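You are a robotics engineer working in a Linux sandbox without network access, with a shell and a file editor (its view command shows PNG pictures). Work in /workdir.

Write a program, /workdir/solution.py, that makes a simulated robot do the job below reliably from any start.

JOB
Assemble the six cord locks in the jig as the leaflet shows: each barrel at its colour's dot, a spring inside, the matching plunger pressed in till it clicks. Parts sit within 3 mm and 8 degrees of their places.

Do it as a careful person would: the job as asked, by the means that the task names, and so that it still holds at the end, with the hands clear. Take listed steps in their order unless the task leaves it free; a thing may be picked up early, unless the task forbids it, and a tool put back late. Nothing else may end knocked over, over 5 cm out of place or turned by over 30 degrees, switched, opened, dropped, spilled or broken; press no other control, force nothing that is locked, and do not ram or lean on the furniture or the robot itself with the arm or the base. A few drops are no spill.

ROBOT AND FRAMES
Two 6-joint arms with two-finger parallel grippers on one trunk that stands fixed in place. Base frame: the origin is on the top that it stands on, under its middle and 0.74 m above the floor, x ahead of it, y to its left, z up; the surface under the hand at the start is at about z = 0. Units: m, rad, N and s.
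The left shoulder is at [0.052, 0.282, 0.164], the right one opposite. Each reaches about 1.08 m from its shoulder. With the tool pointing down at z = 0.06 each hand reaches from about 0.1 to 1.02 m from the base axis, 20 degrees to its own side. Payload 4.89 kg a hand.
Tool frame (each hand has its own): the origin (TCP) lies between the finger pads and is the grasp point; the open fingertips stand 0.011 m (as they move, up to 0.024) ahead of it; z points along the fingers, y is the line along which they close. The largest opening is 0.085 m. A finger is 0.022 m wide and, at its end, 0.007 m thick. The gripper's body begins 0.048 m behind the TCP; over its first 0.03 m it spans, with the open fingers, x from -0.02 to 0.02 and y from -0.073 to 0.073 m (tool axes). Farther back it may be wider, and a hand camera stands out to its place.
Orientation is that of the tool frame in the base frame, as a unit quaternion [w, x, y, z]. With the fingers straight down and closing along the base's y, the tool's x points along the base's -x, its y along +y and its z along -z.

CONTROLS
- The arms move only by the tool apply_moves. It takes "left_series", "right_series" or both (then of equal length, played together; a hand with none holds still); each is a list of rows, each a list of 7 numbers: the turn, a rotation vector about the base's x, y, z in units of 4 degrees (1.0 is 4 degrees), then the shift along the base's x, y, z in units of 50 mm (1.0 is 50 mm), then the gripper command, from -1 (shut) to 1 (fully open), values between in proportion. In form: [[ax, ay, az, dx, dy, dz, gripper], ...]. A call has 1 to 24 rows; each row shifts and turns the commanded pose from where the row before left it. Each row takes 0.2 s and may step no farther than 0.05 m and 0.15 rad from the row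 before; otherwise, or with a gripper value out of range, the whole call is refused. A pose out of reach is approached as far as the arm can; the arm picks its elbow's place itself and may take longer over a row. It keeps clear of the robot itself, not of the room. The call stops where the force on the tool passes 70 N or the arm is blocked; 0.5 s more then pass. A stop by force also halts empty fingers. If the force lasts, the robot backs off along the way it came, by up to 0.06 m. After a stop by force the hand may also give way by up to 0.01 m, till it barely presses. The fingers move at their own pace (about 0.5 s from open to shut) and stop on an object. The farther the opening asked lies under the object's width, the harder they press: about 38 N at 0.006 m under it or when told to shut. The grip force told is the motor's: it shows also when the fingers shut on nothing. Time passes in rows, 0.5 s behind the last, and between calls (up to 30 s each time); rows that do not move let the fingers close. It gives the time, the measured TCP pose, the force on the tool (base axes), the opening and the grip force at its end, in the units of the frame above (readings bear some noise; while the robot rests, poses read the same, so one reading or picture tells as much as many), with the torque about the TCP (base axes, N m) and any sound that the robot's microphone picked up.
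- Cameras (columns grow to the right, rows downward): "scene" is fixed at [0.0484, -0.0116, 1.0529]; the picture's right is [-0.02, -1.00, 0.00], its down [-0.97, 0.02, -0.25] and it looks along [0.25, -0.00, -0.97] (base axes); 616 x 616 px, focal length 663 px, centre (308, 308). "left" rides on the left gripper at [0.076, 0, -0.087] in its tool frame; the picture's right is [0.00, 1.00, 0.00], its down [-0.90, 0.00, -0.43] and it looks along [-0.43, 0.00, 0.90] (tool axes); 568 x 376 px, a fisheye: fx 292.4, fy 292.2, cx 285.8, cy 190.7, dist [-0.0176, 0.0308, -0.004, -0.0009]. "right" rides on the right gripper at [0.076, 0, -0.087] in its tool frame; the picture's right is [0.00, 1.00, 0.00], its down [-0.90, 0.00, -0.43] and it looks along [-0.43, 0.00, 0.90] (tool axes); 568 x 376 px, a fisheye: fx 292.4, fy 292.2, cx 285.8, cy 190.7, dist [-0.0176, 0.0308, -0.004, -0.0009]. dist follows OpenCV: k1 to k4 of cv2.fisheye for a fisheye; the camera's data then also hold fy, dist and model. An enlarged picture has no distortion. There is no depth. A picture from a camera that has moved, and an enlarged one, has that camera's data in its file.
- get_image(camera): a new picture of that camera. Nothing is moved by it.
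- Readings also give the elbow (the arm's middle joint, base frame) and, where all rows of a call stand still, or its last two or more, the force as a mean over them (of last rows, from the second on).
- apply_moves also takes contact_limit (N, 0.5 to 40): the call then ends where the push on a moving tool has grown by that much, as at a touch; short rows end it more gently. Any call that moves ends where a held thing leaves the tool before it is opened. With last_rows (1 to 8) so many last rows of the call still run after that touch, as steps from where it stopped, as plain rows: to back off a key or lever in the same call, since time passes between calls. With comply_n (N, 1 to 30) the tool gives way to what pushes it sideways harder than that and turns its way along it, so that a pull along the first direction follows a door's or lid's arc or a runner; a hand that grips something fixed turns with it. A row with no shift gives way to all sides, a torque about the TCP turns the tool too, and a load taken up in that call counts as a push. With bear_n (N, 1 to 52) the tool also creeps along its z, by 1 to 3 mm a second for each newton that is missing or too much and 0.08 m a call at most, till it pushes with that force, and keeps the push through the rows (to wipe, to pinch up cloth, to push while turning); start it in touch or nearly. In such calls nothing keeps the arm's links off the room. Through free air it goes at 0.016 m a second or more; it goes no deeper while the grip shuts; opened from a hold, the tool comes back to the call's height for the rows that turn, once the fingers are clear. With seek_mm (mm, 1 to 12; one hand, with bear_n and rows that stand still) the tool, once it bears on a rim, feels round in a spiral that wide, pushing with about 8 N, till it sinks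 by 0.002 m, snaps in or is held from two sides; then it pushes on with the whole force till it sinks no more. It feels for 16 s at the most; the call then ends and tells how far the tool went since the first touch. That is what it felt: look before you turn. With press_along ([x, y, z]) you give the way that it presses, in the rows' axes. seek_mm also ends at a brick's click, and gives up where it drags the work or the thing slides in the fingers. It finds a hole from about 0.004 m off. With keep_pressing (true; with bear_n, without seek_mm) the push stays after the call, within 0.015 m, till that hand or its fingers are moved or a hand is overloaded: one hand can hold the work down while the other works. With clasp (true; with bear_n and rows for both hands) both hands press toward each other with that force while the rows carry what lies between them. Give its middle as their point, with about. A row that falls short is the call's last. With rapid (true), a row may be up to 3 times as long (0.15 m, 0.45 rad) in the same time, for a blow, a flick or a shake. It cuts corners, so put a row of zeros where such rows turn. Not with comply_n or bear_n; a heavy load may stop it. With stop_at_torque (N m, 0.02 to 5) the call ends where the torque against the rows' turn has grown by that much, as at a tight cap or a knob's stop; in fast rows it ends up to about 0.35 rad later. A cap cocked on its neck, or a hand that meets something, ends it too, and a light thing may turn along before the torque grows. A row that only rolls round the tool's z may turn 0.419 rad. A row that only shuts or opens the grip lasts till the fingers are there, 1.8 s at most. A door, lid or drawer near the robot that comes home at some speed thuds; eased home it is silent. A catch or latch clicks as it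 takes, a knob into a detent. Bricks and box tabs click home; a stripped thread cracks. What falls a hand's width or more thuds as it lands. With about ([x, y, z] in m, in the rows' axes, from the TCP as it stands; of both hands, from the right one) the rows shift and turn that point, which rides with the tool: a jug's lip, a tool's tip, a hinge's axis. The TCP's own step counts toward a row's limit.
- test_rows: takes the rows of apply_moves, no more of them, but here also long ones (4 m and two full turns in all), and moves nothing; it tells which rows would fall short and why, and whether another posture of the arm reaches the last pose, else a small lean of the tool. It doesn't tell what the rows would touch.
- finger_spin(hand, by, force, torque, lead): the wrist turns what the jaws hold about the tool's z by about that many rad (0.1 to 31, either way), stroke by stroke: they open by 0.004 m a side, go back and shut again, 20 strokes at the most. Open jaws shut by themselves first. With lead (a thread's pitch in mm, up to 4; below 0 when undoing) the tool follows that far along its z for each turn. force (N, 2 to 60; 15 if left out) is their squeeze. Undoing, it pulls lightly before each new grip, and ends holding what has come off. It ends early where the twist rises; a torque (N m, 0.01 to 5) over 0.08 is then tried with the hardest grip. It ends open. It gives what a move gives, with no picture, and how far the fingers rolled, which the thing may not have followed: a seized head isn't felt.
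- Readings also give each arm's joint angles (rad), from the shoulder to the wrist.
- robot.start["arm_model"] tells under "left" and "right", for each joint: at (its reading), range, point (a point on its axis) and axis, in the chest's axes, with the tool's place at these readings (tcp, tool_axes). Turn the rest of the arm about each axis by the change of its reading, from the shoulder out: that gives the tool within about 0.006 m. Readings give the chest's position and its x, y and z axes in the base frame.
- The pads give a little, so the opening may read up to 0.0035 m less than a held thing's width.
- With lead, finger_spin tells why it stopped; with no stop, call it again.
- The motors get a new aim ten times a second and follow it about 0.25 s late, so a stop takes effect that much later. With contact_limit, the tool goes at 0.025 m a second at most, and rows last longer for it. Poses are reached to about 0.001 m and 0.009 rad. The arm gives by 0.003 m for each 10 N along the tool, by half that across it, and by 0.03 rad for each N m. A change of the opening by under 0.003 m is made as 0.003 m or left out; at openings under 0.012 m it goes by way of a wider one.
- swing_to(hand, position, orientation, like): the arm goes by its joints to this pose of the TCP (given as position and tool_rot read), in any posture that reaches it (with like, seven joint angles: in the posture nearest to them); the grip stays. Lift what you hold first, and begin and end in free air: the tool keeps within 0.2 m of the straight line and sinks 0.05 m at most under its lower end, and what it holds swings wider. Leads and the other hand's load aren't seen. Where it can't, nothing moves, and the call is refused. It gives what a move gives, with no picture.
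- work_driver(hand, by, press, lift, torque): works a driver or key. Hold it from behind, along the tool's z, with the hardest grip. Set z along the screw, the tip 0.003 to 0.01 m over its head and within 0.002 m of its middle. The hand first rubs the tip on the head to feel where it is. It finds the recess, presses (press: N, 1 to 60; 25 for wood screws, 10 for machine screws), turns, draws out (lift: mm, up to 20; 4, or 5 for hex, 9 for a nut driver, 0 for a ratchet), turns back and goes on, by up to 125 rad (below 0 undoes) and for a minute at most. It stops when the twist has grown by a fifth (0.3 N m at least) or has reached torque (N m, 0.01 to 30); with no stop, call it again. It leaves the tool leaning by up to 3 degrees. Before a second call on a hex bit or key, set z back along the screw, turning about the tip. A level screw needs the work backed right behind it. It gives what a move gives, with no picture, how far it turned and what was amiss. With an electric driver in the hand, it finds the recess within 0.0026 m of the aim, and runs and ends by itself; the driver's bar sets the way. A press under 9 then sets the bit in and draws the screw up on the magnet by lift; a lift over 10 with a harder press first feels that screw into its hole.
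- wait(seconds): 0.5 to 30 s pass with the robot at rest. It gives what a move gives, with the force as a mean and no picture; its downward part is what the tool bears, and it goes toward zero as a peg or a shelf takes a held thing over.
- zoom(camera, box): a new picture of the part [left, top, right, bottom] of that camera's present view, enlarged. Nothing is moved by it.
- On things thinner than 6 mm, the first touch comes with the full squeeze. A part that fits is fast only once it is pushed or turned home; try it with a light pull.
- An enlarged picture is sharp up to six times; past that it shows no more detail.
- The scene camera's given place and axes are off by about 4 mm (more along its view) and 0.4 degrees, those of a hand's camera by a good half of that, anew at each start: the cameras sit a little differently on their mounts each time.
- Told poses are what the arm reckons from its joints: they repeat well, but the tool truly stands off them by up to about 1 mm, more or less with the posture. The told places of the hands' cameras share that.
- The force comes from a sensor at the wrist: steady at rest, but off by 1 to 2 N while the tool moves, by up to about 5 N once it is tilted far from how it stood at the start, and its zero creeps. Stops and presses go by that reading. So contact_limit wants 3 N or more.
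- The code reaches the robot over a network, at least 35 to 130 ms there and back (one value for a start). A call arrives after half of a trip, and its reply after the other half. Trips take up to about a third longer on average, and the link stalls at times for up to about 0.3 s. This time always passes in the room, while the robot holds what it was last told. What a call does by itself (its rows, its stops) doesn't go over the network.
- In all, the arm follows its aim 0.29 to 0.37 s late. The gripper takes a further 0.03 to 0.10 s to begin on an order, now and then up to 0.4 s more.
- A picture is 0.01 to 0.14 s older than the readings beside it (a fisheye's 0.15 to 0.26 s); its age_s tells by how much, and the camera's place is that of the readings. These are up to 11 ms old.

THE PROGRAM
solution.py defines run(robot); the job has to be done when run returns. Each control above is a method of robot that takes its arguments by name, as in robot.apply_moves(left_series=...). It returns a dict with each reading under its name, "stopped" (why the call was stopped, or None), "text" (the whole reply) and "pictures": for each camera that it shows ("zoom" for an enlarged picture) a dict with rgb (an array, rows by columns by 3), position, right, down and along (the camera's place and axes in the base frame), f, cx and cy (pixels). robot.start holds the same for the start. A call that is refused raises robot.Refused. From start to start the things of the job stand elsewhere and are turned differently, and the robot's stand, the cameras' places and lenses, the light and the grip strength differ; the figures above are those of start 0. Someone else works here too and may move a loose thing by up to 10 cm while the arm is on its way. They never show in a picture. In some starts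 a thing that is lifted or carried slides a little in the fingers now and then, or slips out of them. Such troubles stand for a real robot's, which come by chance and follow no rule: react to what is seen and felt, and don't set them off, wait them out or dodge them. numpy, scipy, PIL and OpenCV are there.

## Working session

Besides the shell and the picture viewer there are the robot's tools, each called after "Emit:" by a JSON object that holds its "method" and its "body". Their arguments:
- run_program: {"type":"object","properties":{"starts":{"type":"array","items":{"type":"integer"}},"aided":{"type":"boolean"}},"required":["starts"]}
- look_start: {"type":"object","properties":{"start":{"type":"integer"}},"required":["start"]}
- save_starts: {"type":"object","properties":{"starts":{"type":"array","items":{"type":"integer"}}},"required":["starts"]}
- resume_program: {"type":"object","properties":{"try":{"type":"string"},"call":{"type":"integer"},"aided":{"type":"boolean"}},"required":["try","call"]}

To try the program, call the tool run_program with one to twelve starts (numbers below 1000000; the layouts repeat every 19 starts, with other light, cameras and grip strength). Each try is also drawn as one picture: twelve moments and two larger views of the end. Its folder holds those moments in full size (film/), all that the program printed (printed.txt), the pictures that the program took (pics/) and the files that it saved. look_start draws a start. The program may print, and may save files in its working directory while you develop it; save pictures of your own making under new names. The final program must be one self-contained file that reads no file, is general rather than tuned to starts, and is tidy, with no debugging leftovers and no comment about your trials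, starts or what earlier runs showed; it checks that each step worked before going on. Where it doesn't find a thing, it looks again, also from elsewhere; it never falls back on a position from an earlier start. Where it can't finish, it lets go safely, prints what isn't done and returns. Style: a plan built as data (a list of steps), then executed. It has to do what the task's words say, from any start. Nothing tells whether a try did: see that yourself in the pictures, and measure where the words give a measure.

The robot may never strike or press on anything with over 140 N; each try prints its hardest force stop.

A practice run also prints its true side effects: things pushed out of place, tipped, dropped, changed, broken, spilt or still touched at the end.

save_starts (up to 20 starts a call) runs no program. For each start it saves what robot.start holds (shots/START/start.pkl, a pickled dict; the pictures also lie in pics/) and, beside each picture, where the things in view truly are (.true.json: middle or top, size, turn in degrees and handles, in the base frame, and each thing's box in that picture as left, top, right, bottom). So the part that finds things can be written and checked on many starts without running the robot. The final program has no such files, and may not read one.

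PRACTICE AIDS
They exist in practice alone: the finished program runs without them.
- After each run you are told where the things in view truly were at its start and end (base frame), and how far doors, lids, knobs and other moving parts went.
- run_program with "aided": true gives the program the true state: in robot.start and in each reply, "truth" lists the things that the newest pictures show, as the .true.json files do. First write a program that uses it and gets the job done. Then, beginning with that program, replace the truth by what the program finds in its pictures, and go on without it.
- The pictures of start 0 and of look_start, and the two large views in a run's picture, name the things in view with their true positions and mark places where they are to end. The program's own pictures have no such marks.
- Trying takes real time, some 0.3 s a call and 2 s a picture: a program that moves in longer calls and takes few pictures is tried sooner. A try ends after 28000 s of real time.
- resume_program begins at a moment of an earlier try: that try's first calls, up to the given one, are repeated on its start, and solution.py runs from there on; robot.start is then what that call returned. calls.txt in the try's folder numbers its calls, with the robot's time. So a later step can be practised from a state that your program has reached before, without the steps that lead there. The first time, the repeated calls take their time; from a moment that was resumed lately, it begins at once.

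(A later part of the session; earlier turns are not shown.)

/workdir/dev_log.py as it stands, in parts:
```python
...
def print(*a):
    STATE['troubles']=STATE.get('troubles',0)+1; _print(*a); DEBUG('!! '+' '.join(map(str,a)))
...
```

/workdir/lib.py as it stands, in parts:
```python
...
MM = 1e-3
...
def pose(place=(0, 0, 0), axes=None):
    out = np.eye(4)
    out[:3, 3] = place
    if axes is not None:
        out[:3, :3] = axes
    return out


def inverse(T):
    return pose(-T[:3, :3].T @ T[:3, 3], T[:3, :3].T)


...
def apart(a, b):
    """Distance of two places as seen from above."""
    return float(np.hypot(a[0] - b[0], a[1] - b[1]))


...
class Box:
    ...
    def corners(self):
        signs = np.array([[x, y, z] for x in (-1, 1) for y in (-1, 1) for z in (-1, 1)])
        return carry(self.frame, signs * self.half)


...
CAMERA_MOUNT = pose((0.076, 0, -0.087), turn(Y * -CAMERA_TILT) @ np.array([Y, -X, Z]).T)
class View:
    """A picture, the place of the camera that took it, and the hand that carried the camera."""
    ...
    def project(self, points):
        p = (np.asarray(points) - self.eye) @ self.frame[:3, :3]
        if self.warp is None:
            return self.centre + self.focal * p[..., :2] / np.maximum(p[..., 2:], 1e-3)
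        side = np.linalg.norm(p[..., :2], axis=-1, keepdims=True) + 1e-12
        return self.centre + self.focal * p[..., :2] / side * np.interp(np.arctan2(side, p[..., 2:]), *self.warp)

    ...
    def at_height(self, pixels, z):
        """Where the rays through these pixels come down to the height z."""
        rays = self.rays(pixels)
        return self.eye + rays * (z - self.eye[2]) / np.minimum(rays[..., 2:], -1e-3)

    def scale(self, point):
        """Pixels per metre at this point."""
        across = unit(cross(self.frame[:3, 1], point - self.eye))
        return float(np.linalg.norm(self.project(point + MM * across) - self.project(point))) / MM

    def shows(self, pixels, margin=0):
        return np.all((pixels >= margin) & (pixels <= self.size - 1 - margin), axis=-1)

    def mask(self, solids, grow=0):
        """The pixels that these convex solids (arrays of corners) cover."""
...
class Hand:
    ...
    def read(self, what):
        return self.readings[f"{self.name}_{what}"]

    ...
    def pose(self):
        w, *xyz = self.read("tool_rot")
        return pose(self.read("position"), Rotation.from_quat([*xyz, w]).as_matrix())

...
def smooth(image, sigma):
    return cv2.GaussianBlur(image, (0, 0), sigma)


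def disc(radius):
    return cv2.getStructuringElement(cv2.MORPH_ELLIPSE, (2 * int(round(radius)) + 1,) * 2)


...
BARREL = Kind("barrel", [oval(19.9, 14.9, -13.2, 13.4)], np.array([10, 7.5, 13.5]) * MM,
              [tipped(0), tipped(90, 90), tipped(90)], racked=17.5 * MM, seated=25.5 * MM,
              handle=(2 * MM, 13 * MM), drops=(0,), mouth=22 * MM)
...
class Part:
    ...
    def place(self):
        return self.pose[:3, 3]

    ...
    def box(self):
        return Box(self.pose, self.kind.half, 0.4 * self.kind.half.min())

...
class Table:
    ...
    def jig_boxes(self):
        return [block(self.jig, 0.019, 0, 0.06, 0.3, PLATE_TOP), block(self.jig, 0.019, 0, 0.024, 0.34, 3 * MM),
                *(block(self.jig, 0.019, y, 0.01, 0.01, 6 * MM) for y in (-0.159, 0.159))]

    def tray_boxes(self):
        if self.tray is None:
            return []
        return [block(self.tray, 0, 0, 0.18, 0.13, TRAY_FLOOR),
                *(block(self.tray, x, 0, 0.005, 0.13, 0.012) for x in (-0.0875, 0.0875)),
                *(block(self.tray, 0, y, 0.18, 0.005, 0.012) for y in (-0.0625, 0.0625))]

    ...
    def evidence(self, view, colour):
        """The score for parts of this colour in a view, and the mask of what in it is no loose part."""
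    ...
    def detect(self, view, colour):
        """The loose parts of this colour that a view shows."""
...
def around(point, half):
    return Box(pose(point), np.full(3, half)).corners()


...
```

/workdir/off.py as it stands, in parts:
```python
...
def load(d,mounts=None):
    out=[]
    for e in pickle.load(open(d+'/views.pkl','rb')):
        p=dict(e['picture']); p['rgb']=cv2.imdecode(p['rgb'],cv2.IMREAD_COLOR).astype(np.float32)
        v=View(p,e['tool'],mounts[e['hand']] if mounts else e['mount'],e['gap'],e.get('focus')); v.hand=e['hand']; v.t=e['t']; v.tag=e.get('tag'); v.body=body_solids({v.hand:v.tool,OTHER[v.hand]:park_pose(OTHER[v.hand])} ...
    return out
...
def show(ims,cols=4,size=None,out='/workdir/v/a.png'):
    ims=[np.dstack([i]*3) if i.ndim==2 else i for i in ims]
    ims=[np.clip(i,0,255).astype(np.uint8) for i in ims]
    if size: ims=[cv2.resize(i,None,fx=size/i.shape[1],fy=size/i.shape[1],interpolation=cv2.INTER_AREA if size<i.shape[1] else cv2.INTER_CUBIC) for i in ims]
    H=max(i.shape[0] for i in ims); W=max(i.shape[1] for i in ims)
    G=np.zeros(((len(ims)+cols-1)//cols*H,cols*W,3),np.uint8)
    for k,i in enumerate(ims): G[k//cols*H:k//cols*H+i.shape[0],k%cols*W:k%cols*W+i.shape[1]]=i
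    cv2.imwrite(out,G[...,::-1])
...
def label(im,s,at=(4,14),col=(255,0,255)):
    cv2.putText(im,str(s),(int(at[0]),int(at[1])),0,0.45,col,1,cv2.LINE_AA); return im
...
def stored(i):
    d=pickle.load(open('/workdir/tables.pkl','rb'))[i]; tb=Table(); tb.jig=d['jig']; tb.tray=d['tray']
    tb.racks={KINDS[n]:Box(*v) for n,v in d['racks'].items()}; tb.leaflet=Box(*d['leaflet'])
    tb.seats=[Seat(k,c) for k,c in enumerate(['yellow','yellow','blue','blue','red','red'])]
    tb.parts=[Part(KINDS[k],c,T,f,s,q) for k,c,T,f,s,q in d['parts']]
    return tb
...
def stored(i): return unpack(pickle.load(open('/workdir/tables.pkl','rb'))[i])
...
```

View /workdir/v/a.png

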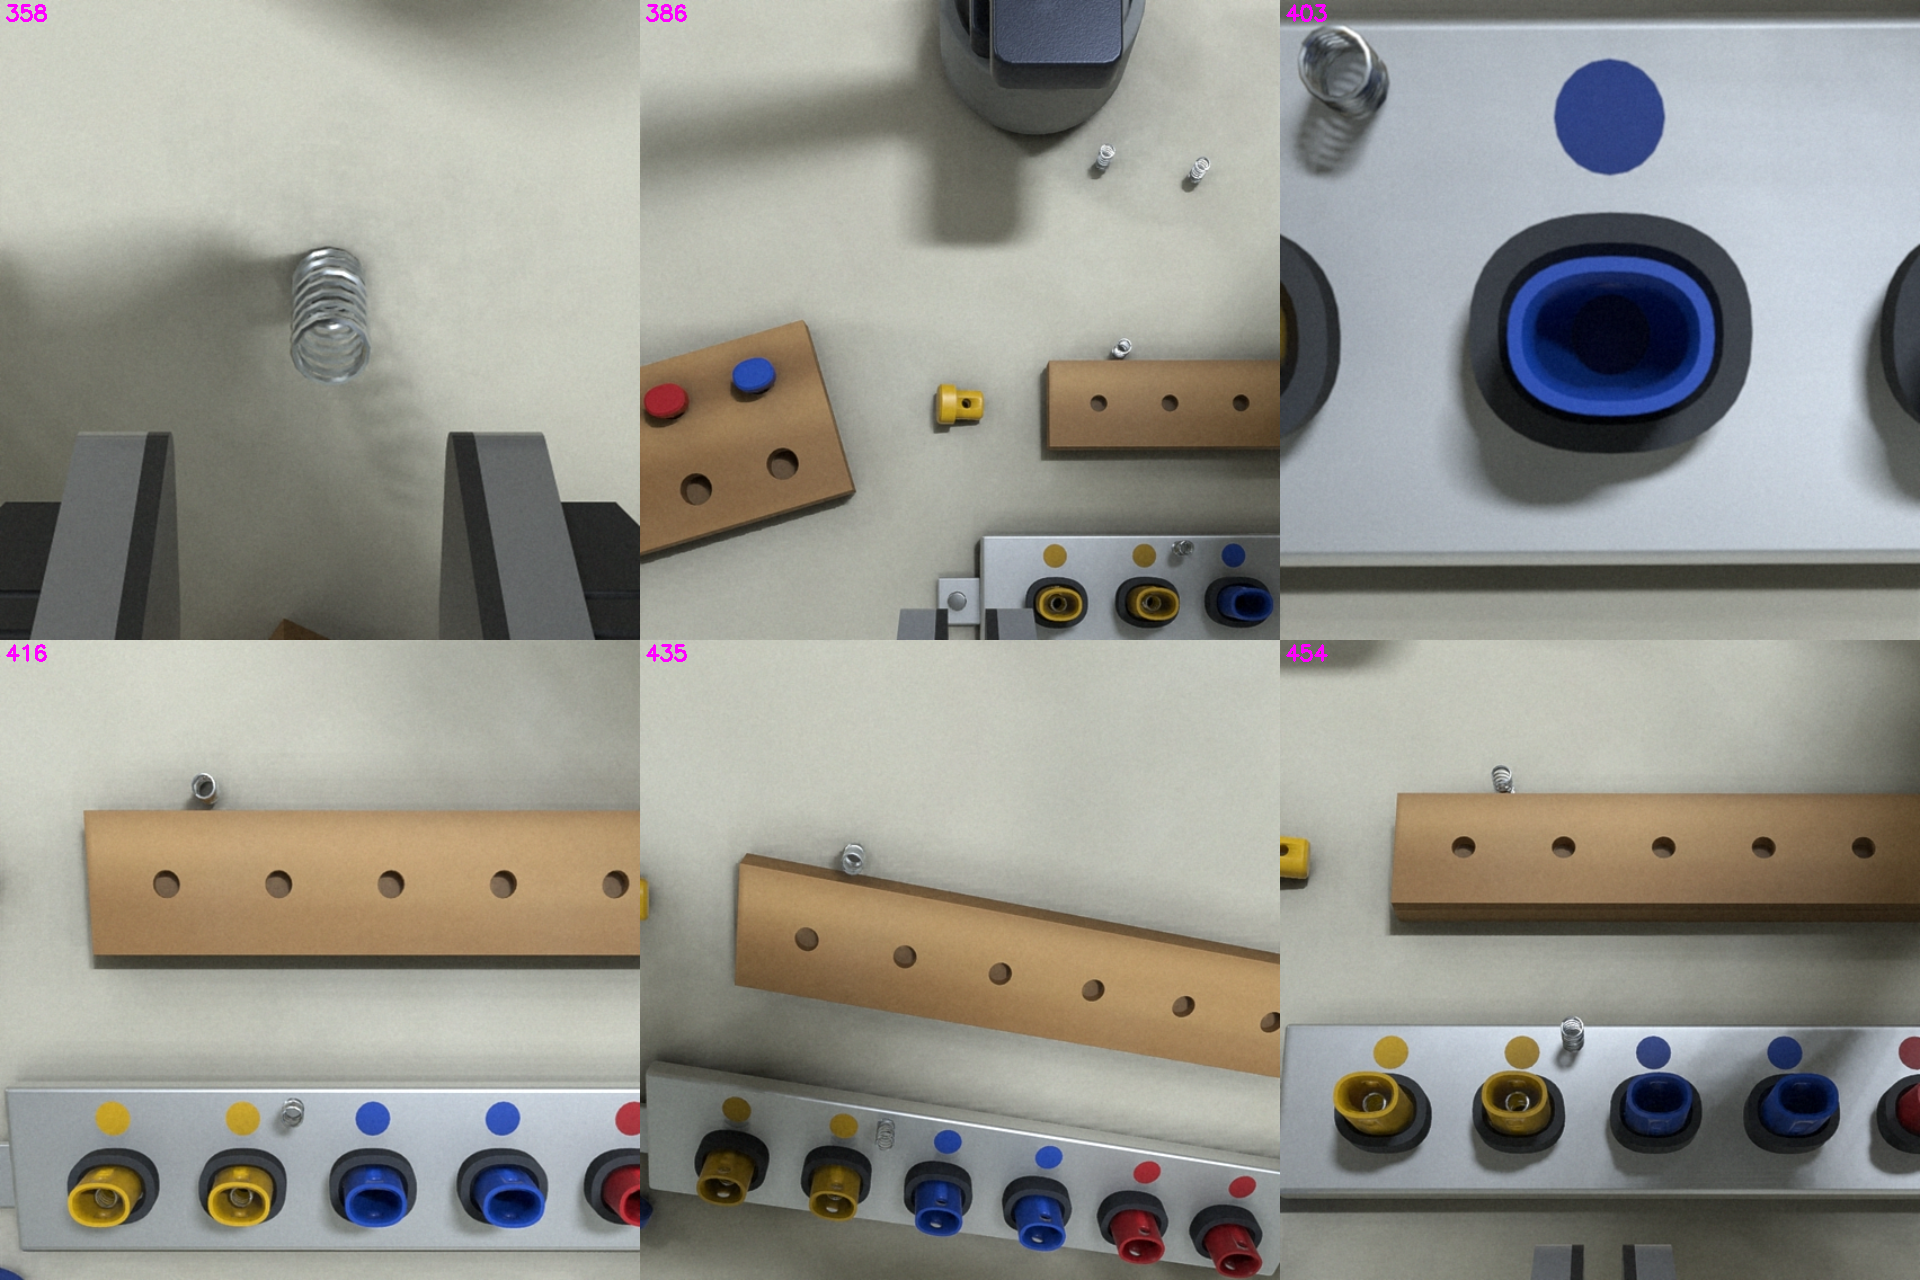

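```bash
cd /workdir; sed -n 1,72p src/g_table.py; sed -n 133,274p src/g_table.py; cat src/f_parts.py; cat runs/059_start268/pics/416_zoom.json
```

```text
# ---------------------------------------------------------------- what stands on the table

PITCH, SEAT_COUNT = 0.045, 6
PLATE_TOP, RING_TOP, RING_OFFSET, RACK_TOP, TRAY_FLOOR = 0.012, 0.022, 0.023, 0.016, 0.004
DOTS = np.array([[0, (k - 2.5) * PITCH, PLATE_TOP] for k in range(SEAT_COUNT)])
TRAY_PLACES = np.array([[x * PITCH, y * PITCH, BARREL.racked] for x in (-1, 0, 1) for y in (-0.5, 0.5)])
LEAFLET_ICONS = np.array([[x, y + 0.038 * k, z] for x, y, z in ((0.066, 0.08, 0.113), (0.132, -0.055, 0.227))
                          for k in range(3)])
RACKS = {PLUNGER: (0.15, 0.09), SPRING: (0.23, 0.044)}
TABLE_NEAR, TABLE_FAR, TABLE_SIDE = -0.06, 0.7, 0.66
JIG_TO_WALL, JIG_TO_SIDE = 0.39, 0.63


def block(frame, x, y, length, width, height, radius=0.0):
    """A box that stands on the table at (x, y) of the frame."""
    return Box(frame @ pose((x, y, height / 2)), np.array([length, width, height]) / 2, radius)


def blobs(mask):
    """The middles and pixel counts of a mask's patches."""
    _, _, stats, middles = cv2.connectedComponentsWithStats(mask.astype(np.uint8))
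    return zip(middles[1:], stats[1:, cv2.CC_STAT_AREA])


def spots(views, colours, z, least, most):
    """Where patches of these colours lie if they are at the height z; least and most are areas in square mm."""
    found = []
    for view, colour in product(views, colours):
        for pixel, count in blobs(stuff(view, colour) > 0.3):
            if count > 12:
                point = view.at_height(pixel, z)
                if least < count / (MM * view.scale(point)) ** 2 < most:
                    found.append(point)
    return np.reshape(found, (-1, 3))


def constellation(model, seen, slack, needed):
    """The pose on the table that lays the model's points on most of their spots, or None."""
    model, seen = model[:, 0] + 1j * model[:, 1], [s[:, 0] + 1j * s[:, 1] for s in seen]
    best, best_score = None, 0
    for i, j in combinations(range(len(model)), 2):
        spans = seen[j][None] - seen[i][:, None]
        for a, b in np.argwhere(abs(abs(spans) - abs(model[j] - model[i])) < slack):
            laid = seen[i][a] + (model - model[i]) * np.exp(1j * np.angle(spans[a, b] / (model[j] - model[i])))
            nearest = np.array([s[np.argmin(abs(s - p))] if len(s) else np.inf for s, p in zip(seen, laid)])
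            hit = abs(nearest - laid) < slack
            score = np.sum(1 - 0.5 * abs(nearest - laid)[hit] / slack)
            if hit.sum() >= needed and score > best_score:
                best, best_score = (model[hit], nearest[hit]), score
    if best is None:
        return None
    own, found = best
    yaw = np.angle(np.sum((found - found.mean()) * np.conj(own - own.mean())))
    origin = found.mean() - own.mean() * np.exp(1j * yaw)
    return pose((origin.real, origin.imag, 0), turn(Z * yaw))


def mean_stuff(views, name, points):
    """A material's score at these points, as a mean over the views that show them."""
    total, count = np.zeros(points.shape[:-1]), np.zeros(points.shape[:-1])
    for view in views:
        pixels = view.project(points)
        shown = view.shows(pixels, 2)
        shown[shown] = view.sample(behind_fingers(view), pixels[shown]) < 0.5
        total[shown] += view.sample(stuff(view, name), pixels[shown])
        count += shown
    return total / np.maximum(count, 1)


@dataclass(eq=False)
    def find_leaflet(self, views):
        seen = [spots(views, [colour], icon[2], 70, 400) for icon, colour in zip(LEAFLET_ICONS, 2 * COLOURS)]
        frame = constellation(LEAFLET_ICONS, seen, 10 * MM, 5)
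        if frame is None:
            raise Trouble("the leaflet is not to be seen")
        leaning = frame @ pose(axes=turn(Y * 30 * DEG))
        self.leaflet = Box(leaning @ pose((0.075, 0, 0.15)), np.array([0.078, 0.213, 0.158]))

    def find_jig(self, views):
        """Notes the colours of the dots and returns the jig's rough pose."""
        row = constellation(DOTS, [spots(views, COLOURS, PLATE_TOP, 60, 170)] * SEAT_COUNT, 3 * MM, SEAT_COUNT)
        if row is None:
            raise Trouble("the jig is not to be seen")
        rings = np.vstack([oval(21, 26, RING_TOP / MM) + [RING_OFFSET, y, 0] for y in DOTS[:, 1]])
        either_way = row, row @ pose(axes=turn(Z * np.pi))
        jig = max(either_way, key=lambda T: mean_stuff(views, "dark", carry(T, rings)).mean())
        scores = [mean_stuff(views, colour, carry(jig, DOTS)) for colour in COLOURS]
        for seat, best in zip(self.seats, np.argmax(scores, 0)):
            seat.colour = COLOURS[best]
        return jig

    def find_racks(self, views):
        cell = 2 * MM
        xs, ys = np.arange(0, TABLE_FAR, cell), np.arange(-TABLE_SIDE, TABLE_SIDE, cell)
        grid = np.stack(np.meshgrid(xs, ys, RACK_TOP), -1)[:, :, 0]
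        wood = (mean_stuff(views, "wood", grid) > 0.55) & self.covers(grid)
        wood = cv2.morphologyEx(np.uint8(wood), cv2.MORPH_OPEN, disc(2))
        for contour in cv2.findContours(wood, cv2.RETR_EXTERNAL, cv2.CHAIN_APPROX_SIMPLE)[0]:
            corners = cv2.boxPoints(cv2.minAreaRect(contour)) * cell + grid[0, 0, :2]
            short, long = sorted((corners[1] - corners[0], corners[2] - corners[1]), key=np.linalg.norm)
            for kind, size in RACKS.items():
                if np.allclose([np.linalg.norm(long), np.linalg.norm(short)], size, atol=0.014):
                    frame = pose((*corners.mean(0), 0), turn(Z * heading(long)))
                    self.racks[kind] = block(frame, 0, 0, *size, RACK_TOP)

    def find_tray(self, views):
        seen = [p for p in spots(views, COLOURS, BARREL.racked, 200, 650) if self.support(p) == 0]
        frame = constellation(TRAY_PLACES, [np.reshape(seen, (-1, 3))] * len(TRAY_PLACES), 5 * MM, 5)
        if frame is not None:
            self.tray = frame

    def jig_boxes(self):
        return [block(self.jig, 0.019, 0, 0.06, 0.3, PLATE_TOP), block(self.jig, 0.019, 0, 0.024, 0.34, 3 * MM),
                *(block(self.jig, 0.019, y, 0.01, 0.01, 6 * MM) for y in (-0.159, 0.159))]

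    def tray_boxes(self):
        if self.tray is None:
            return []
        return [block(self.tray, 0, 0, 0.18, 0.13, TRAY_FLOOR),
                *(block(self.tray, x, 0, 0.005, 0.13, 0.012) for x in (-0.0875, 0.0875)),
                *(block(self.tray, 0, y, 0.18, 0.005, 0.012) for y in (-0.0625, 0.0625))]

    def grey_places(self):
        """Places that cover the jig and the tray, on which a spring shows only from nearby."""
        places = [carry(self.jig, (0.019, y, 0)) for y in (-0.12, -0.04, 0.04, 0.12)]
        if self.tray is not None:
            places += [carry(self.tray, place) for place in product((-0.045, 0.045), (-0.03, 0.03), [0])]
        return places

    def rings(self):
        return [block(self.jig, RING_OFFSET, y, 0.025, 0.03, RING_TOP, 2 * MM) for y in DOTS[:, 1]]

    def seated(self, *seats):
        """The barrels and plungers in these seats, or in all."""
        return [Part(kind, seat.colour, seat.frame(self.jig, kind), RING_TOP)
                for seat in seats or self.seats for kind in seat.holds if kind is not SPRING]

    def obstacles(self, but=None):
        """All that a hand could run into, the table's top included."""
        boxes = [Box(pose((0, 0, -0.5)), np.array([2, 2, 0.5])), *self.racks.values(), *self.tray_boxes()]
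        boxes += [self.leaflet] if self.leaflet else []
        boxes += self.jig_boxes() + self.rings() if self.jig is not None else []
        return boxes + [part.box() for part in self.parts + self.seated() if part is not but]

    def support(self, point):
        """The height of the flat top on which a thing at this place would rest."""
        tops = self.jig_boxes()[:2] + self.tray_boxes()[:1] + list(self.racks.values())
        return max([2 * box.half[2] for box in tops if box.distance(np.array([point[0], point[1], MM])) < 0], default=0)

    def lookalikes(self, colour):
        """The dots and seated parts that could be taken for a loose part of this colour, as solids."""
        seats = [seat for seat in self.seats if colour in (seat.colour, "steel")]
        dots = [carry(self.jig, oval(12, 12, 0, power=2) + DOTS[seat.index]) for seat in seats]
        return dots + [solid for seat in seats for part in self.seated(seat) for solid in part.solids()]

    def evidence(self, view, colour):
        """The score for parts of this colour in a view, and the mask of what in it is no loose part."""
        mm = MM * view.scale(view.focus)
        printed = self.leaflet.corners() + 0.035 * self.leaflet.frame[:3, 2]
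        solids = [*view.body, printed, *(solid for part in self.seated() for solid in part.solids())]
        hidden = behind_fingers(view) | view.mask(solids + self.lookalikes(colour), int(2 * mm))
        if colour in COLOURS:
            return stuff(view, colour), hidden
        rings = [carry(self.jig, oval(25, 30, PLATE_TOP / MM, RING_TOP / MM) + [RING_OFFSET, y, 0]) for y in DOTS[:, 1]]
        painted = np.max([stuff(view, name) for name in COLOURS], 0) > 0.4
        hidden |= view.mask(rings, int(mm)) | cv2.dilate(np.uint8(painted), disc(1.5 * mm))
        grey = view.mask([box.corners() for box in self.jig_boxes() + self.tray_boxes()], int(2 * mm))
        return wire(view, grey), hidden

    def guesses(self, view, pixel, kind, colour):
        """For each way in which a part could rest so as to show at this pixel: the part in all its turns."""
        floor = self.support(view.at_height(pixel, 0.018))
        ways = [(axes, floor + kind.height(axes), False) for axes in kind.rests]
        if kind in self.racks and self.racks[kind].distance(view.at_height(pixel, 0.022) - 0.01 * Z) < 0:
            ways = [(tipped(0), kind.racked, True), *ways]
        elif (kind, floor) in ((BARREL, TRAY_FLOOR), (SPRING, 0)):
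            ways[0] = (*ways[0][:2], True)
        elif floor == TRAY_FLOOR and len(self.seated()) < SEAT_COUNT:
            ways = []
        for axes, z, usual in ways:
            level = abs(axes[2, 2]) > 0.95
            count = (1 if kind is SPRING else 10) if level else (24 if kind is PLUNGER else 12)
            yield [Part(kind, colour, pose(view.at_height(pixel, z), turn(Z * yaw) @ axes), floor, usual)
                   for yaw in np.linspace(0, np.pi * (2 if count == 24 else 1), count, endpoint=False)]

    def detect(self, view, colour):
        """The loose parts of this colour that a view shows."""
        score, hidden = self.evidence(view, colour)
        kinds, least = ([BARREL, PLUNGER], 130) if colour in COLOURS else ([SPRING], 25)
        left, found = score * (hidden == 0), []
        for pixel, count in blobs(left > 0.5):
            point = view.at_height(pixel, 0.01)
            scale = view.scale(point)
            area = count / (MM * scale) ** 2
            while least < area < 1300 and self.covers(point) and view.shows(pixel, 0.012 * scale):
                guesses = [guess for kind in kinds for way in self.guesses(view, pixel, kind, colour) for guess in way]
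                part = guesses and match(view, left, hidden, guesses, np.sqrt(area) * MM * 0.6)
                if not part or part.quality < 0.35:
                    break
                covered = view.mask(part.solids(), int(MM * scale))
                left, area = left * (covered == 0), area - covered.sum() / (MM * scale) ** 2
                found.append(replace(part, sure=part.sure and part.quality > 0.65))
        return found

    def notice(self, view):
        """Adds the parts that a view shows to the known ones."""
        for colour in (*COLOURS, "steel"):
            for part in self.detect(view, colour):
                same = [known for known in self.parts
                        if known.colour == colour and apart(known.place, part.place) < 8 * MM]
                if all(part.quality > known.quality for known in same):
                    self.parts = [known for known in self.parts if known not in same] + [part]


# ---------------------------------------------------------------- the parts

def oval(long, short, *heights, power=2.5):
    """The corners of an upright oval prism; sizes in mm."""
    angle = np.linspace(0, 2 * np.pi, 32, endpoint=False)
    ring = np.c_[np.cos(angle), np.sin(angle)]
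    ring = np.sign(ring) * abs(ring) ** (2 / power) * [long / 2, short / 2]
    return np.vstack([np.c_[ring, np.full(len(ring), z)] for z in heights]) * MM


def tipped(angle, roll=0):
    """A part with its top tipped toward +x by this many degrees, after a roll about its axis."""
    return turn(Y * angle * DEG) @ turn(Z * roll * DEG)


@dataclass(eq=False)
class Kind:
    """A sort of part.  In its own frame z points up as assembled and x along the oval's length."""
    name: str
    solids: list
    half: np.ndarray
    rests: list         # the ways in which it can rest on a flat top
    racked: float       # the height of its middle in its tray or rack
    seated: float       # and in the jig
    handle: tuple       # the stretch of its axis that the pads should hold
    drops: tuple        # how far above its seat it may be let go
    mouth: float        # the height of the rim that it goes through

    def height(self, axes):
        """How high its middle lies over what it rests on."""
        return -np.min(np.vstack(self.solids) @ axes[2])


BARREL = Kind("barrel", [oval(19.9, 14.9, -13.2, 13.4)], np.array([10, 7.5, 13.5]) * MM,
              [tipped(0), tipped(90, 90), tipped(90)], racked=17.5 * MM, seated=25.5 * MM,
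              handle=(2 * MM, 13 * MM), drops=(0,), mouth=22 * MM)
SPRING = Kind("spring", [oval(8, 8, -8, 8, power=2)], np.array([4, 4, 8]) * MM,
              [tipped(0), tipped(90, 90)], racked=17 * MM, seated=22 * MM,
              handle=(3.5 * MM, 8 * MM), drops=(15.5 * MM, 17 * MM, 18.5 * MM), mouth=39 * MM)
PLUNGER = Kind("plunger", [np.vstack([oval(18.5, 13.5, 11.5), oval(19.9, 14.9, 10.8, 3.5)]),
                           np.vstack([oval(14.5, 9.4, 3.5, -10.2), oval(12, 7, -11.5)])],
               np.array([10, 7.5, 11.5]) * MM,
               [tipped(80, 90), tipped(78), tipped(180), tipped(0)], racked=16.5 * MM, seated=41.5 * MM,
               handle=(3.5 * MM, 11 * MM), drops=(1 * MM, 2.5 * MM), mouth=39 * MM)
KINDS = (BARREL, SPRING, PLUNGER)


@dataclass(eq=False)
class Part:
    """A part and its pose.  It shows only above its floor; a sure one needs no closer look."""
    kind: Kind
    colour: str
    pose: np.ndarray
    floor: float = 0.0
    sure: bool = False
    quality: float = 0.0

    @property
    def place(self):
        return self.pose[:3, 3]

    @property
    def upright(self):
        return self.pose[2, 2] > 0.95

    def solids(self):
        """What shows of it, in the base frame.  Of a lying spring that is only its gleaming crest."""
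        size = [0.6, 0.6, 1] if self.kind is SPRING and not self.upright else 1
        return [np.maximum(carry(self.pose, solid * size), [-9, -9, self.floor]) for solid in self.kind.solids]

    def box(self):
        return Box(self.pose, self.kind.half, 0.4 * self.kind.half.min())

    def sight(self, view, score, hidden=None):
        return Sight(view, [carry(inverse(self.pose), solid) for solid in self.solids()], score, hidden)

    def __str__(self):
        return f"{self.colour} {self.kind.name}"


def wire(view, grey):
    """How much each pixel looks like a spring: curly and, off grey things, bluer than its ground."""
    mm = MM * view.scale(view.focus)
    rgb = view.rgb
    light = np.log(rgb.sum(-1) + 60)
    detail = smooth(light, max(0.8, 0.15 * mm)) - smooth(light, max(1.6, 0.4 * mm))
    down, across = np.gradient(detail * max(1, 0.2 * mm))
    a, b, c = (smooth(square, mm) for square in (across * across, across * down, down * down))
    curly = np.sqrt(np.maximum((a + c) / 2 - np.hypot((a - c) / 2, b), 0))
    curly -= 1.5 * np.median(curly)
    rgb = smooth(rgb, max(1.0, 0.25 * mm))
    cool = (rgb[..., 2] - rgb[..., :2].mean(-1)) / (rgb.sum(-1) + 12)
    bluer = cool - cv2.morphologyEx(smooth(cool, mm), cv2.MORPH_OPEN, np.ones((int(13 * mm) | 1,) * 2))
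    steel = np.min([(bluer - 0.002) / 0.008, (cool + 0.1) / 0.04, (curly - 0.002) / 0.005], 0)
    steel = cv2.morphologyEx(np.clip(steel, 0, 1), cv2.MORPH_CLOSE, disc(2.5 * mm))
    coil = np.clip((curly - 0.005) / 0.015, 0, 1) * (mm > 3)
    return np.where(grey, cv2.morphologyEx(coil, cv2.MORPH_OPEN, disc(2 * mm)), steel) if grey.any() else steel


def match(view, score, hidden, guesses, reach):
    """Slides each guessed part over the score, up to reach.  Returns the one that explains most of it."""
    scale = view.scale(guesses[0].place)
    shrink = min(1.0, 2000 / scale)
    slide, half = int(reach * scale * shrink), int(0.02 * scale * shrink)

    def crop(image, middle):
        to_crop = np.c_[np.eye(2) * shrink, slide + half - middle * shrink]
        return cv2.warpAffine(image, to_crop, (2 * (slide + half) + 1,) * 2)

    middle = view.project(guesses[0].place)
    gain = crop(((2 * score - 1) * (hidden == 0)).astype(np.float32), middle)
    best = (-np.inf,)
    for guess in guesses:
        stamp = np.zeros((2 * half + 1,) * 2, np.uint8)
        own = view.project(guess.place)
        for solid in guess.solids():
            hull = cv2.convexHull(((view.project(solid) - own) * shrink + half).astype(np.float32))
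            cv2.fillConvexPoly(stamp, np.round(hull * 8).astype(np.int32), 1, cv2.LINE_8, 3)
        _, top, _, at = cv2.minMaxLoc(cv2.matchTemplate(gain, stamp.astype(np.float32), cv2.TM_CCORR))
        top *= 1 if guess.sure else 0.85
        if top > best[0]:
            best = top, guess, middle + (np.array(at) - slide) / shrink, top / max(1, stamp.sum())
    _, guess, pixel, quality = best
    return replace(guess, pose=pose(view.at_height(pixel, guess.place[2]), guess.pose[:3, :3]), quality=quality)
{"position": [0.201, 0.0798, 0.3392], "right": [-0.0002, 1.0, -0.0016], "down": [0.9549, 0.0007, 0.2969], "along": [0.2969, -0.0014, -0.9549], "f": 842.5, "cx": 284.7, "cy": 495.0, "age_s": 0.237}
```

```bash
cd /workdir; cat >> off.py <<'E'
def pic_numbers(run): return sorted(int(f.split('/')[-1].split('_')[0]) for f in glob.glob(f'/workdir/runs/{run}/pics/*_zoom.json'))
def from_pic(run,n,gains=1,gap=0.02,name='zoom'):
    f=glob.glob(f'/workdir/runs/{run}/pics/{n:03d}_{name}.json')[0]; d=json.load(open(f))
    d['rgb']=(cv2.imread(f[:-4]+'png')[...,::-1]*gains).astype(np.float32)
    cam=pose(d['position'],Rotation.from_matrix(np.c_[d['right'],d['down'],d['along']]).as_matrix())
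    return View(d,cam@inverse(CAMERA_MOUNT),CAMERA_MOUNT,gap)
E
cat > t41.py <<'E'
exec(open('off.py').read())
run='059_start268'; N=pic_numbers(run)
print(sorted(os.listdir(f'runs/{run}/pics'))[:16])
tb=stored(2); print(tb.jig[:3,3]); tb.parts=[]
for s in tb.seats: s.holds=(BARREL,)
P=np.array([0.2685,0.0685,0.02]); ims=[]; sc=[]
for n in N:
    if n<365 or n>800: continue
    v=from_pic(run,n); px=v.project(P)
    if not v.shows(px,20): continue
    v.focus=v.at_height(v.size/2,0)
    found=tb.detect(v,'steel'); near=[p for p in found if apart(p.place,P)<0.015]
    score,hid=tb.evidence(v,'steel'); mm=v.scale(P)*MM
    print(n,v.eye.round(3),'mm %.2f'%mm,'focus mm %.2f'%(v.scale(v.focus)*MM),[(p.place.round(3),round(p.quality,2)) for p in near])
    M=np.c_[np.eye(2)*5/mm,110-px*5/mm]
    a=cv2.warpAffine(v.rgb,M,(220,220)); b=cv2.warpAffine(np.dstack([score*255,score*255*(hid==0),hid*120]).astype(np.float32),M,(220,220))
    ims.append(np.vstack([label(a,n),b]))
show(ims[:24],8)
E
python3 t41.py
```

```text
['000_left.json', '000_left.png', '000_right.json', '000_right.png', '000_scene.json', '000_scene.png', '008_left.json', '008_left.png', '009_zoom.json', '009_zoom.png', '010_left.json', '010_left.png', '012_right.json', '012_right.png', '013_zoom.json', '013_zoom.png']
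[0.272 0.12  0.   ]
376 [0.271 0.17  0.454] mm 1.83 focus mm 1.68 []
386 [ 0.272 -0.04   0.454] mm 1.83 focus mm 1.68 []
403 [0.295 0.097 0.22 ] mm 8.74 focus mm 7.61 []
416 [0.201 0.08  0.339] mm 2.59 focus mm 2.56 []
435 [0.089 0.054 0.309] mm 2.11 focus mm 2.27 []
454 [0.374 0.079 0.308] mm 2.61 focus mm 2.39 []
476 [0.292 0.05  0.339] mm 5.13 focus mm 4.80 []
739 [0.295 0.099 0.22 ] mm 8.74 focus mm 7.60 []
792 [0.272 0.21  0.455] mm 1.87 focus mm 1.68 []
```

View /workdir/v/a.png

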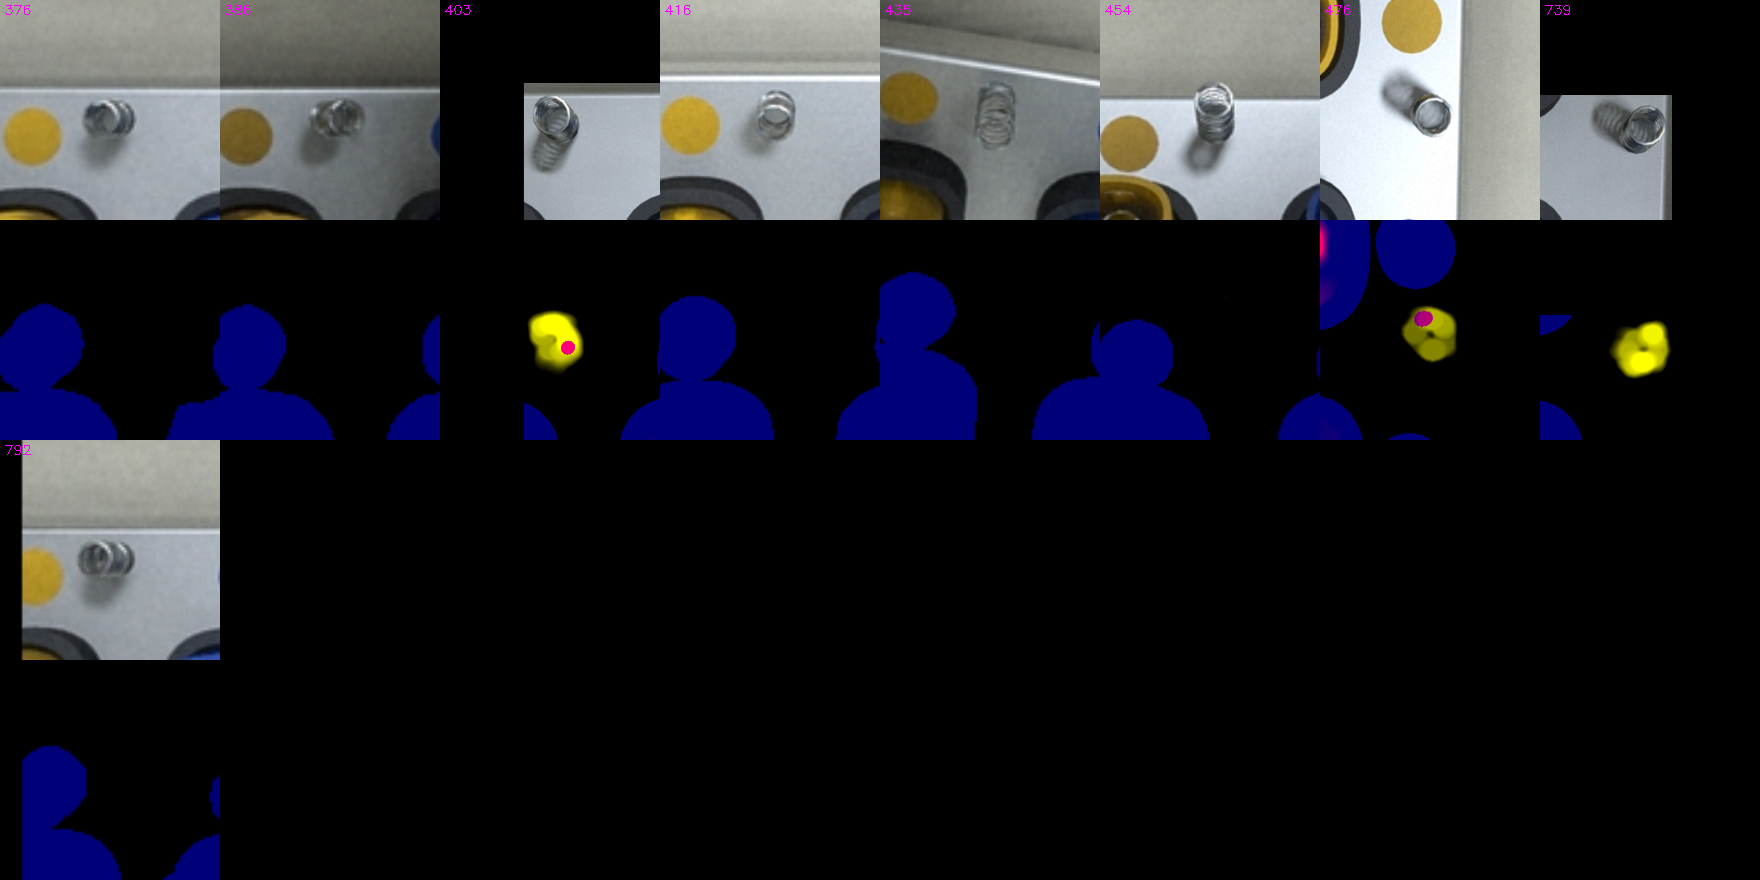

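```bash
cd /workdir; cat > t42.py <<'E'
exec(open('off.py').read())
def curl(view):
    mm = MM * view.scale(view.focus)
    light = np.log(view.rgb.sum(-1) + 60)
    detail = smooth(light, max(0.8, 0.15 * mm)) - smooth(light, max(1.6, 0.4 * mm))
    down, across = np.gradient(detail * max(1, 0.2 * mm))
    a, b, c = (smooth(square, mm) for square in (across * across, across * down, down * down))
    curly = np.sqrt(np.maximum((a + c) / 2 - np.hypot((a - c) / 2, b), 0))
    curly -= 1.5 * np.median(curly)
    return cv2.morphologyEx(curly, cv2.MORPH_OPEN, disc(2 * mm)),mm
if __name__=='__main__':
    run='059_start268'; N=pic_numbers(run)
    tb=stored(2); tb.parts=[]
    for s in tb.seats: s.holds=(BARREL,)
    P=np.array([0.2685,0.0685,0.02]); ims=[]
    for n in (386,416,435,454,472,476,479,483,486,489):
        if n not in N: continue
        v=from_pic(run,n); c,mm=curl(v); _,hid=tb.evidence(v,'steel')
        grey = v.mask([box.corners() for box in tb.jig_boxes() + tb.tray_boxes()], int(2 * mm))
        sp=v.mask([around(P,0.006)])>0
        print(n,'%.1f'%mm,'spring',np.percentile(c[sp],[50,80,100])*1000 if sp.any() else None,'rest',np.percentile(c[(grey>hid)&(v.mask([around(P,0.011)])==0)],[50,99,100])*1000)
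        ims.append(np.vstack([label(v.rgb.copy(),n),np.dstack([np.clip(c/0.012,0,1)*255*grey,np.clip(c/0.012,0,1)*255*(grey>hid),hid*120])]))
    show(ims,5,size=380)
E
python3 t42.py
```

```text
386 1.7 spring [11.896 24.108 33.841] rest [-0.618 19.537 34.651]
416 2.6 spring [ 7.251 20.74  21.52 ] rest [-1.419  3.887 12.209]
435 2.3 spring [ 8.294 13.966 16.028] rest [-0.815  8.745 17.214]
454 2.4 spring [15.198 19.951 25.153] rest [-1.832  5.345  9.86 ]
472 4.8 spring None rest [-1.901  7.14  10.916]
476 4.8 spring [ 8.549 12.91  15.57 ] rest [-2.015  4.747  8.448]
479 4.8 spring None rest [-1.884  3.666  7.468]
```

View /workdir/v/a.png

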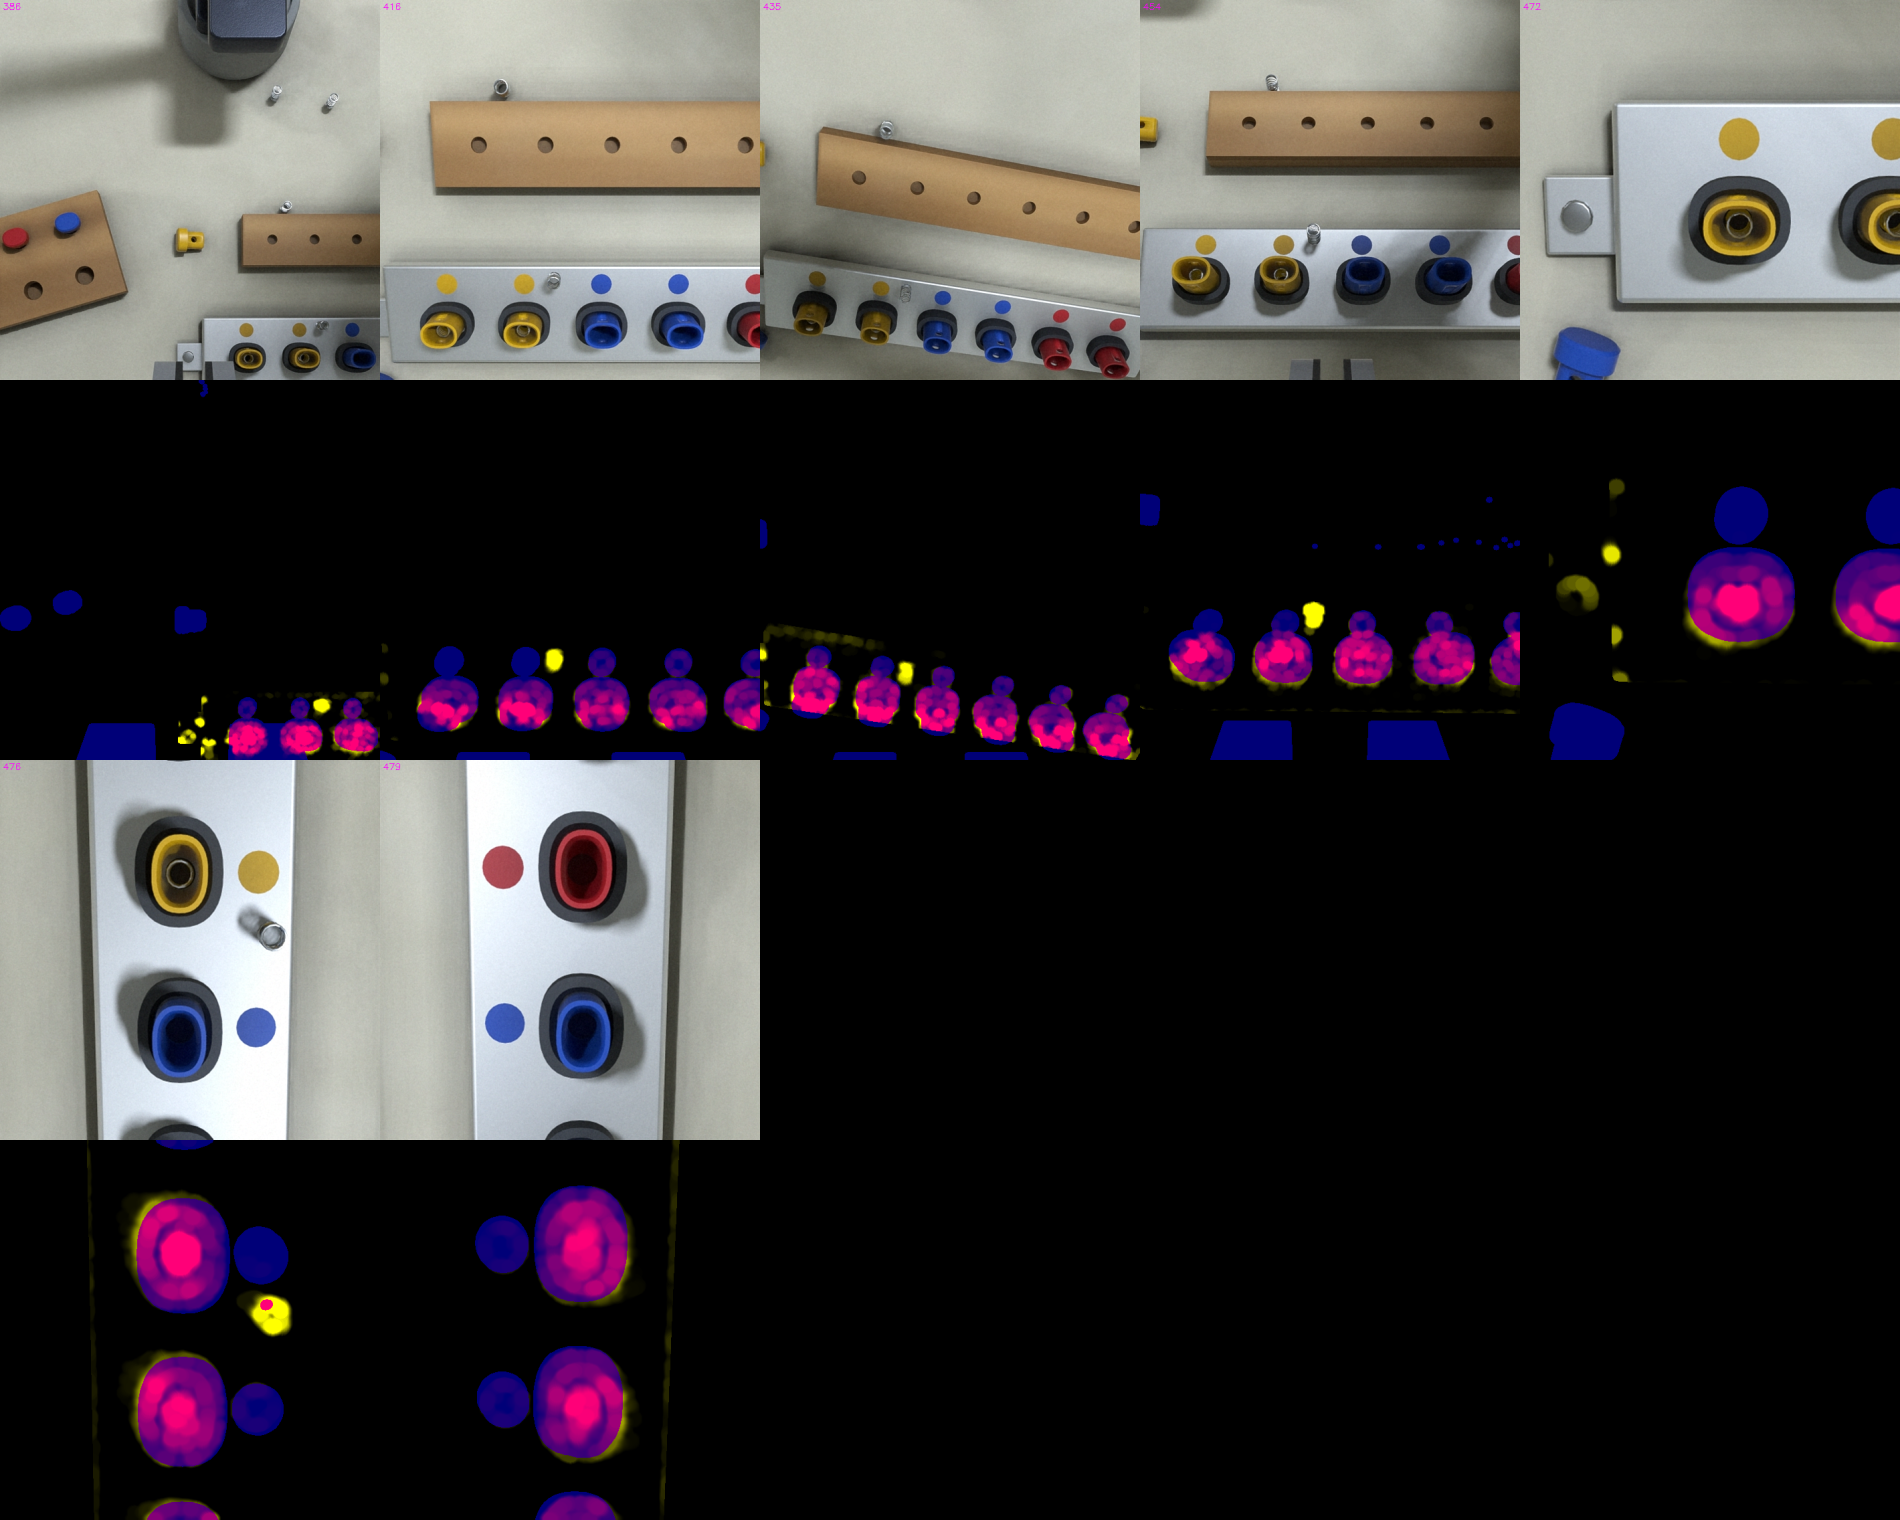

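```bash
cd /workdir; sed -i 's/if n<365 or n>800: continue/if n<480: continue/; s/show(ims\[:24\],8)/show(ims[:27],9,size=200)/' t41.py; python3 t41.py; python3 - <<'E'
import json,glob,re,numpy as np
fs=sorted(glob.glob('/workdir/runs/059_start268/pics/*.json'),key=lambda f:int(f.split('/')[-1].split('_')[0]))
for f in fs:
    n=int(f.split('/')[-1].split('_')[0])
    if 478<n<560:
        d=json.load(open(f)); p=np.array(d['position']); a=np.array(d['along']); h=p-a*p[2]/a[2]
        print(n,p.round(3),h[:2].round(3),round(d['f']))
E
```

```text
['000_left.json', '000_left.png', '000_right.json', '000_right.png', '000_scene.json', '000_scene.png', '008_left.json', '008_left.png', '009_zoom.json', '009_zoom.png', '010_left.json', '010_left.png', '012_right.json', '012_right.png', '013_zoom.json', '013_zoom.png']
[0.272 0.12  0.   ]
739 [0.295 0.099 0.22 ] mm 8.74 focus mm 7.60 []
792 [0.272 0.21  0.455] mm 1.87 focus mm 1.68 []
801 [ 0.272 -0.     0.455] mm 1.79 focus mm 1.67 []
822 [0.201 0.08  0.338] mm 2.58 focus mm 2.55 []
840 [0.089 0.054 0.308] mm 2.09 focus mm 2.26 []
859 [0.374 0.081 0.308] mm 2.61 focus mm 2.39 []
880 [0.291 0.05  0.338] mm 5.09 focus mm 4.75 []
1138 [ 0.295 -0.085  0.176] mm 4.50 focus mm 4.37 []
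1174 [0.165 0.053 0.119] mm 5.29 focus mm 2.97 []
1182 [0.296 0.051 0.222] mm 8.54 focus mm 7.52 []
1203 [0.295 0.172 0.19 ] mm 5.29 focus mm 4.75 []
1211 [0.296 0.096 0.221] mm 8.09 focus mm 7.55 []
1303 [0.296 0.052 0.221] mm 8.58 focus mm 7.54 []
1306 [0.296 0.096 0.221] mm 8.64 focus mm 7.55 []
479 [0.292 0.187 0.339] [0.292 0.08 ] 1587
482 [0.263 0.238 0.339] [0.369 0.238] 1589
485 [0.216 0.357 0.339] [0.322 0.356] 1589
488 [0.162 0.386 0.34 ] [0.269 0.386] 1587
491 [0.257 0.437 0.339] [0.364 0.438] 1572
494 [0.233 0.465 0.34 ] [0.31  0.464] 1605
497 [0.031 0.08  0.34 ] [0.137 0.081] 842
501 [0.57  0.119 0.449] [ 0.569 -0.022] 1150
504 [0.04  0.272 0.34 ] [0.114 0.195] 569
507 [ 0.03  -0.09   0.339] [ 0.137 -0.09 ] 836
510 [0.57  0.289 0.449] [0.57  0.149] 1141
513 [0.2   0.419 0.338] [0.309 0.42 ] 835
516 [ 0.569 -0.061  0.339] [ 0.57  -0.167] 841
519 [0.371 0.419 0.34 ] [0.478 0.418] 840
524 [ 0.201 -0.259  0.337] [ 0.306 -0.258] 857
527 [ 0.4   -0.259  0.339] [ 0.476 -0.26 ] 880
531 [0.57  0.458 0.448] [0.572 0.318] 1139
535 [ 0.04  -0.28   0.339] [ 0.115 -0.205] 582
538 [ 0.569 -0.23   0.338] [ 0.572 -0.337] 854
543 [0.201 0.589 0.34 ] [0.309 0.588] 840
546 [0.372 0.59  0.339] [0.479 0.589] 840
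550 [ 0.2   -0.429  0.338] [ 0.307 -0.429] 854
553 [ 0.371 -0.43   0.338] [ 0.478 -0.43 ] 854
557 [0.03  0.59  0.339] [0.138 0.59 ] 835
```

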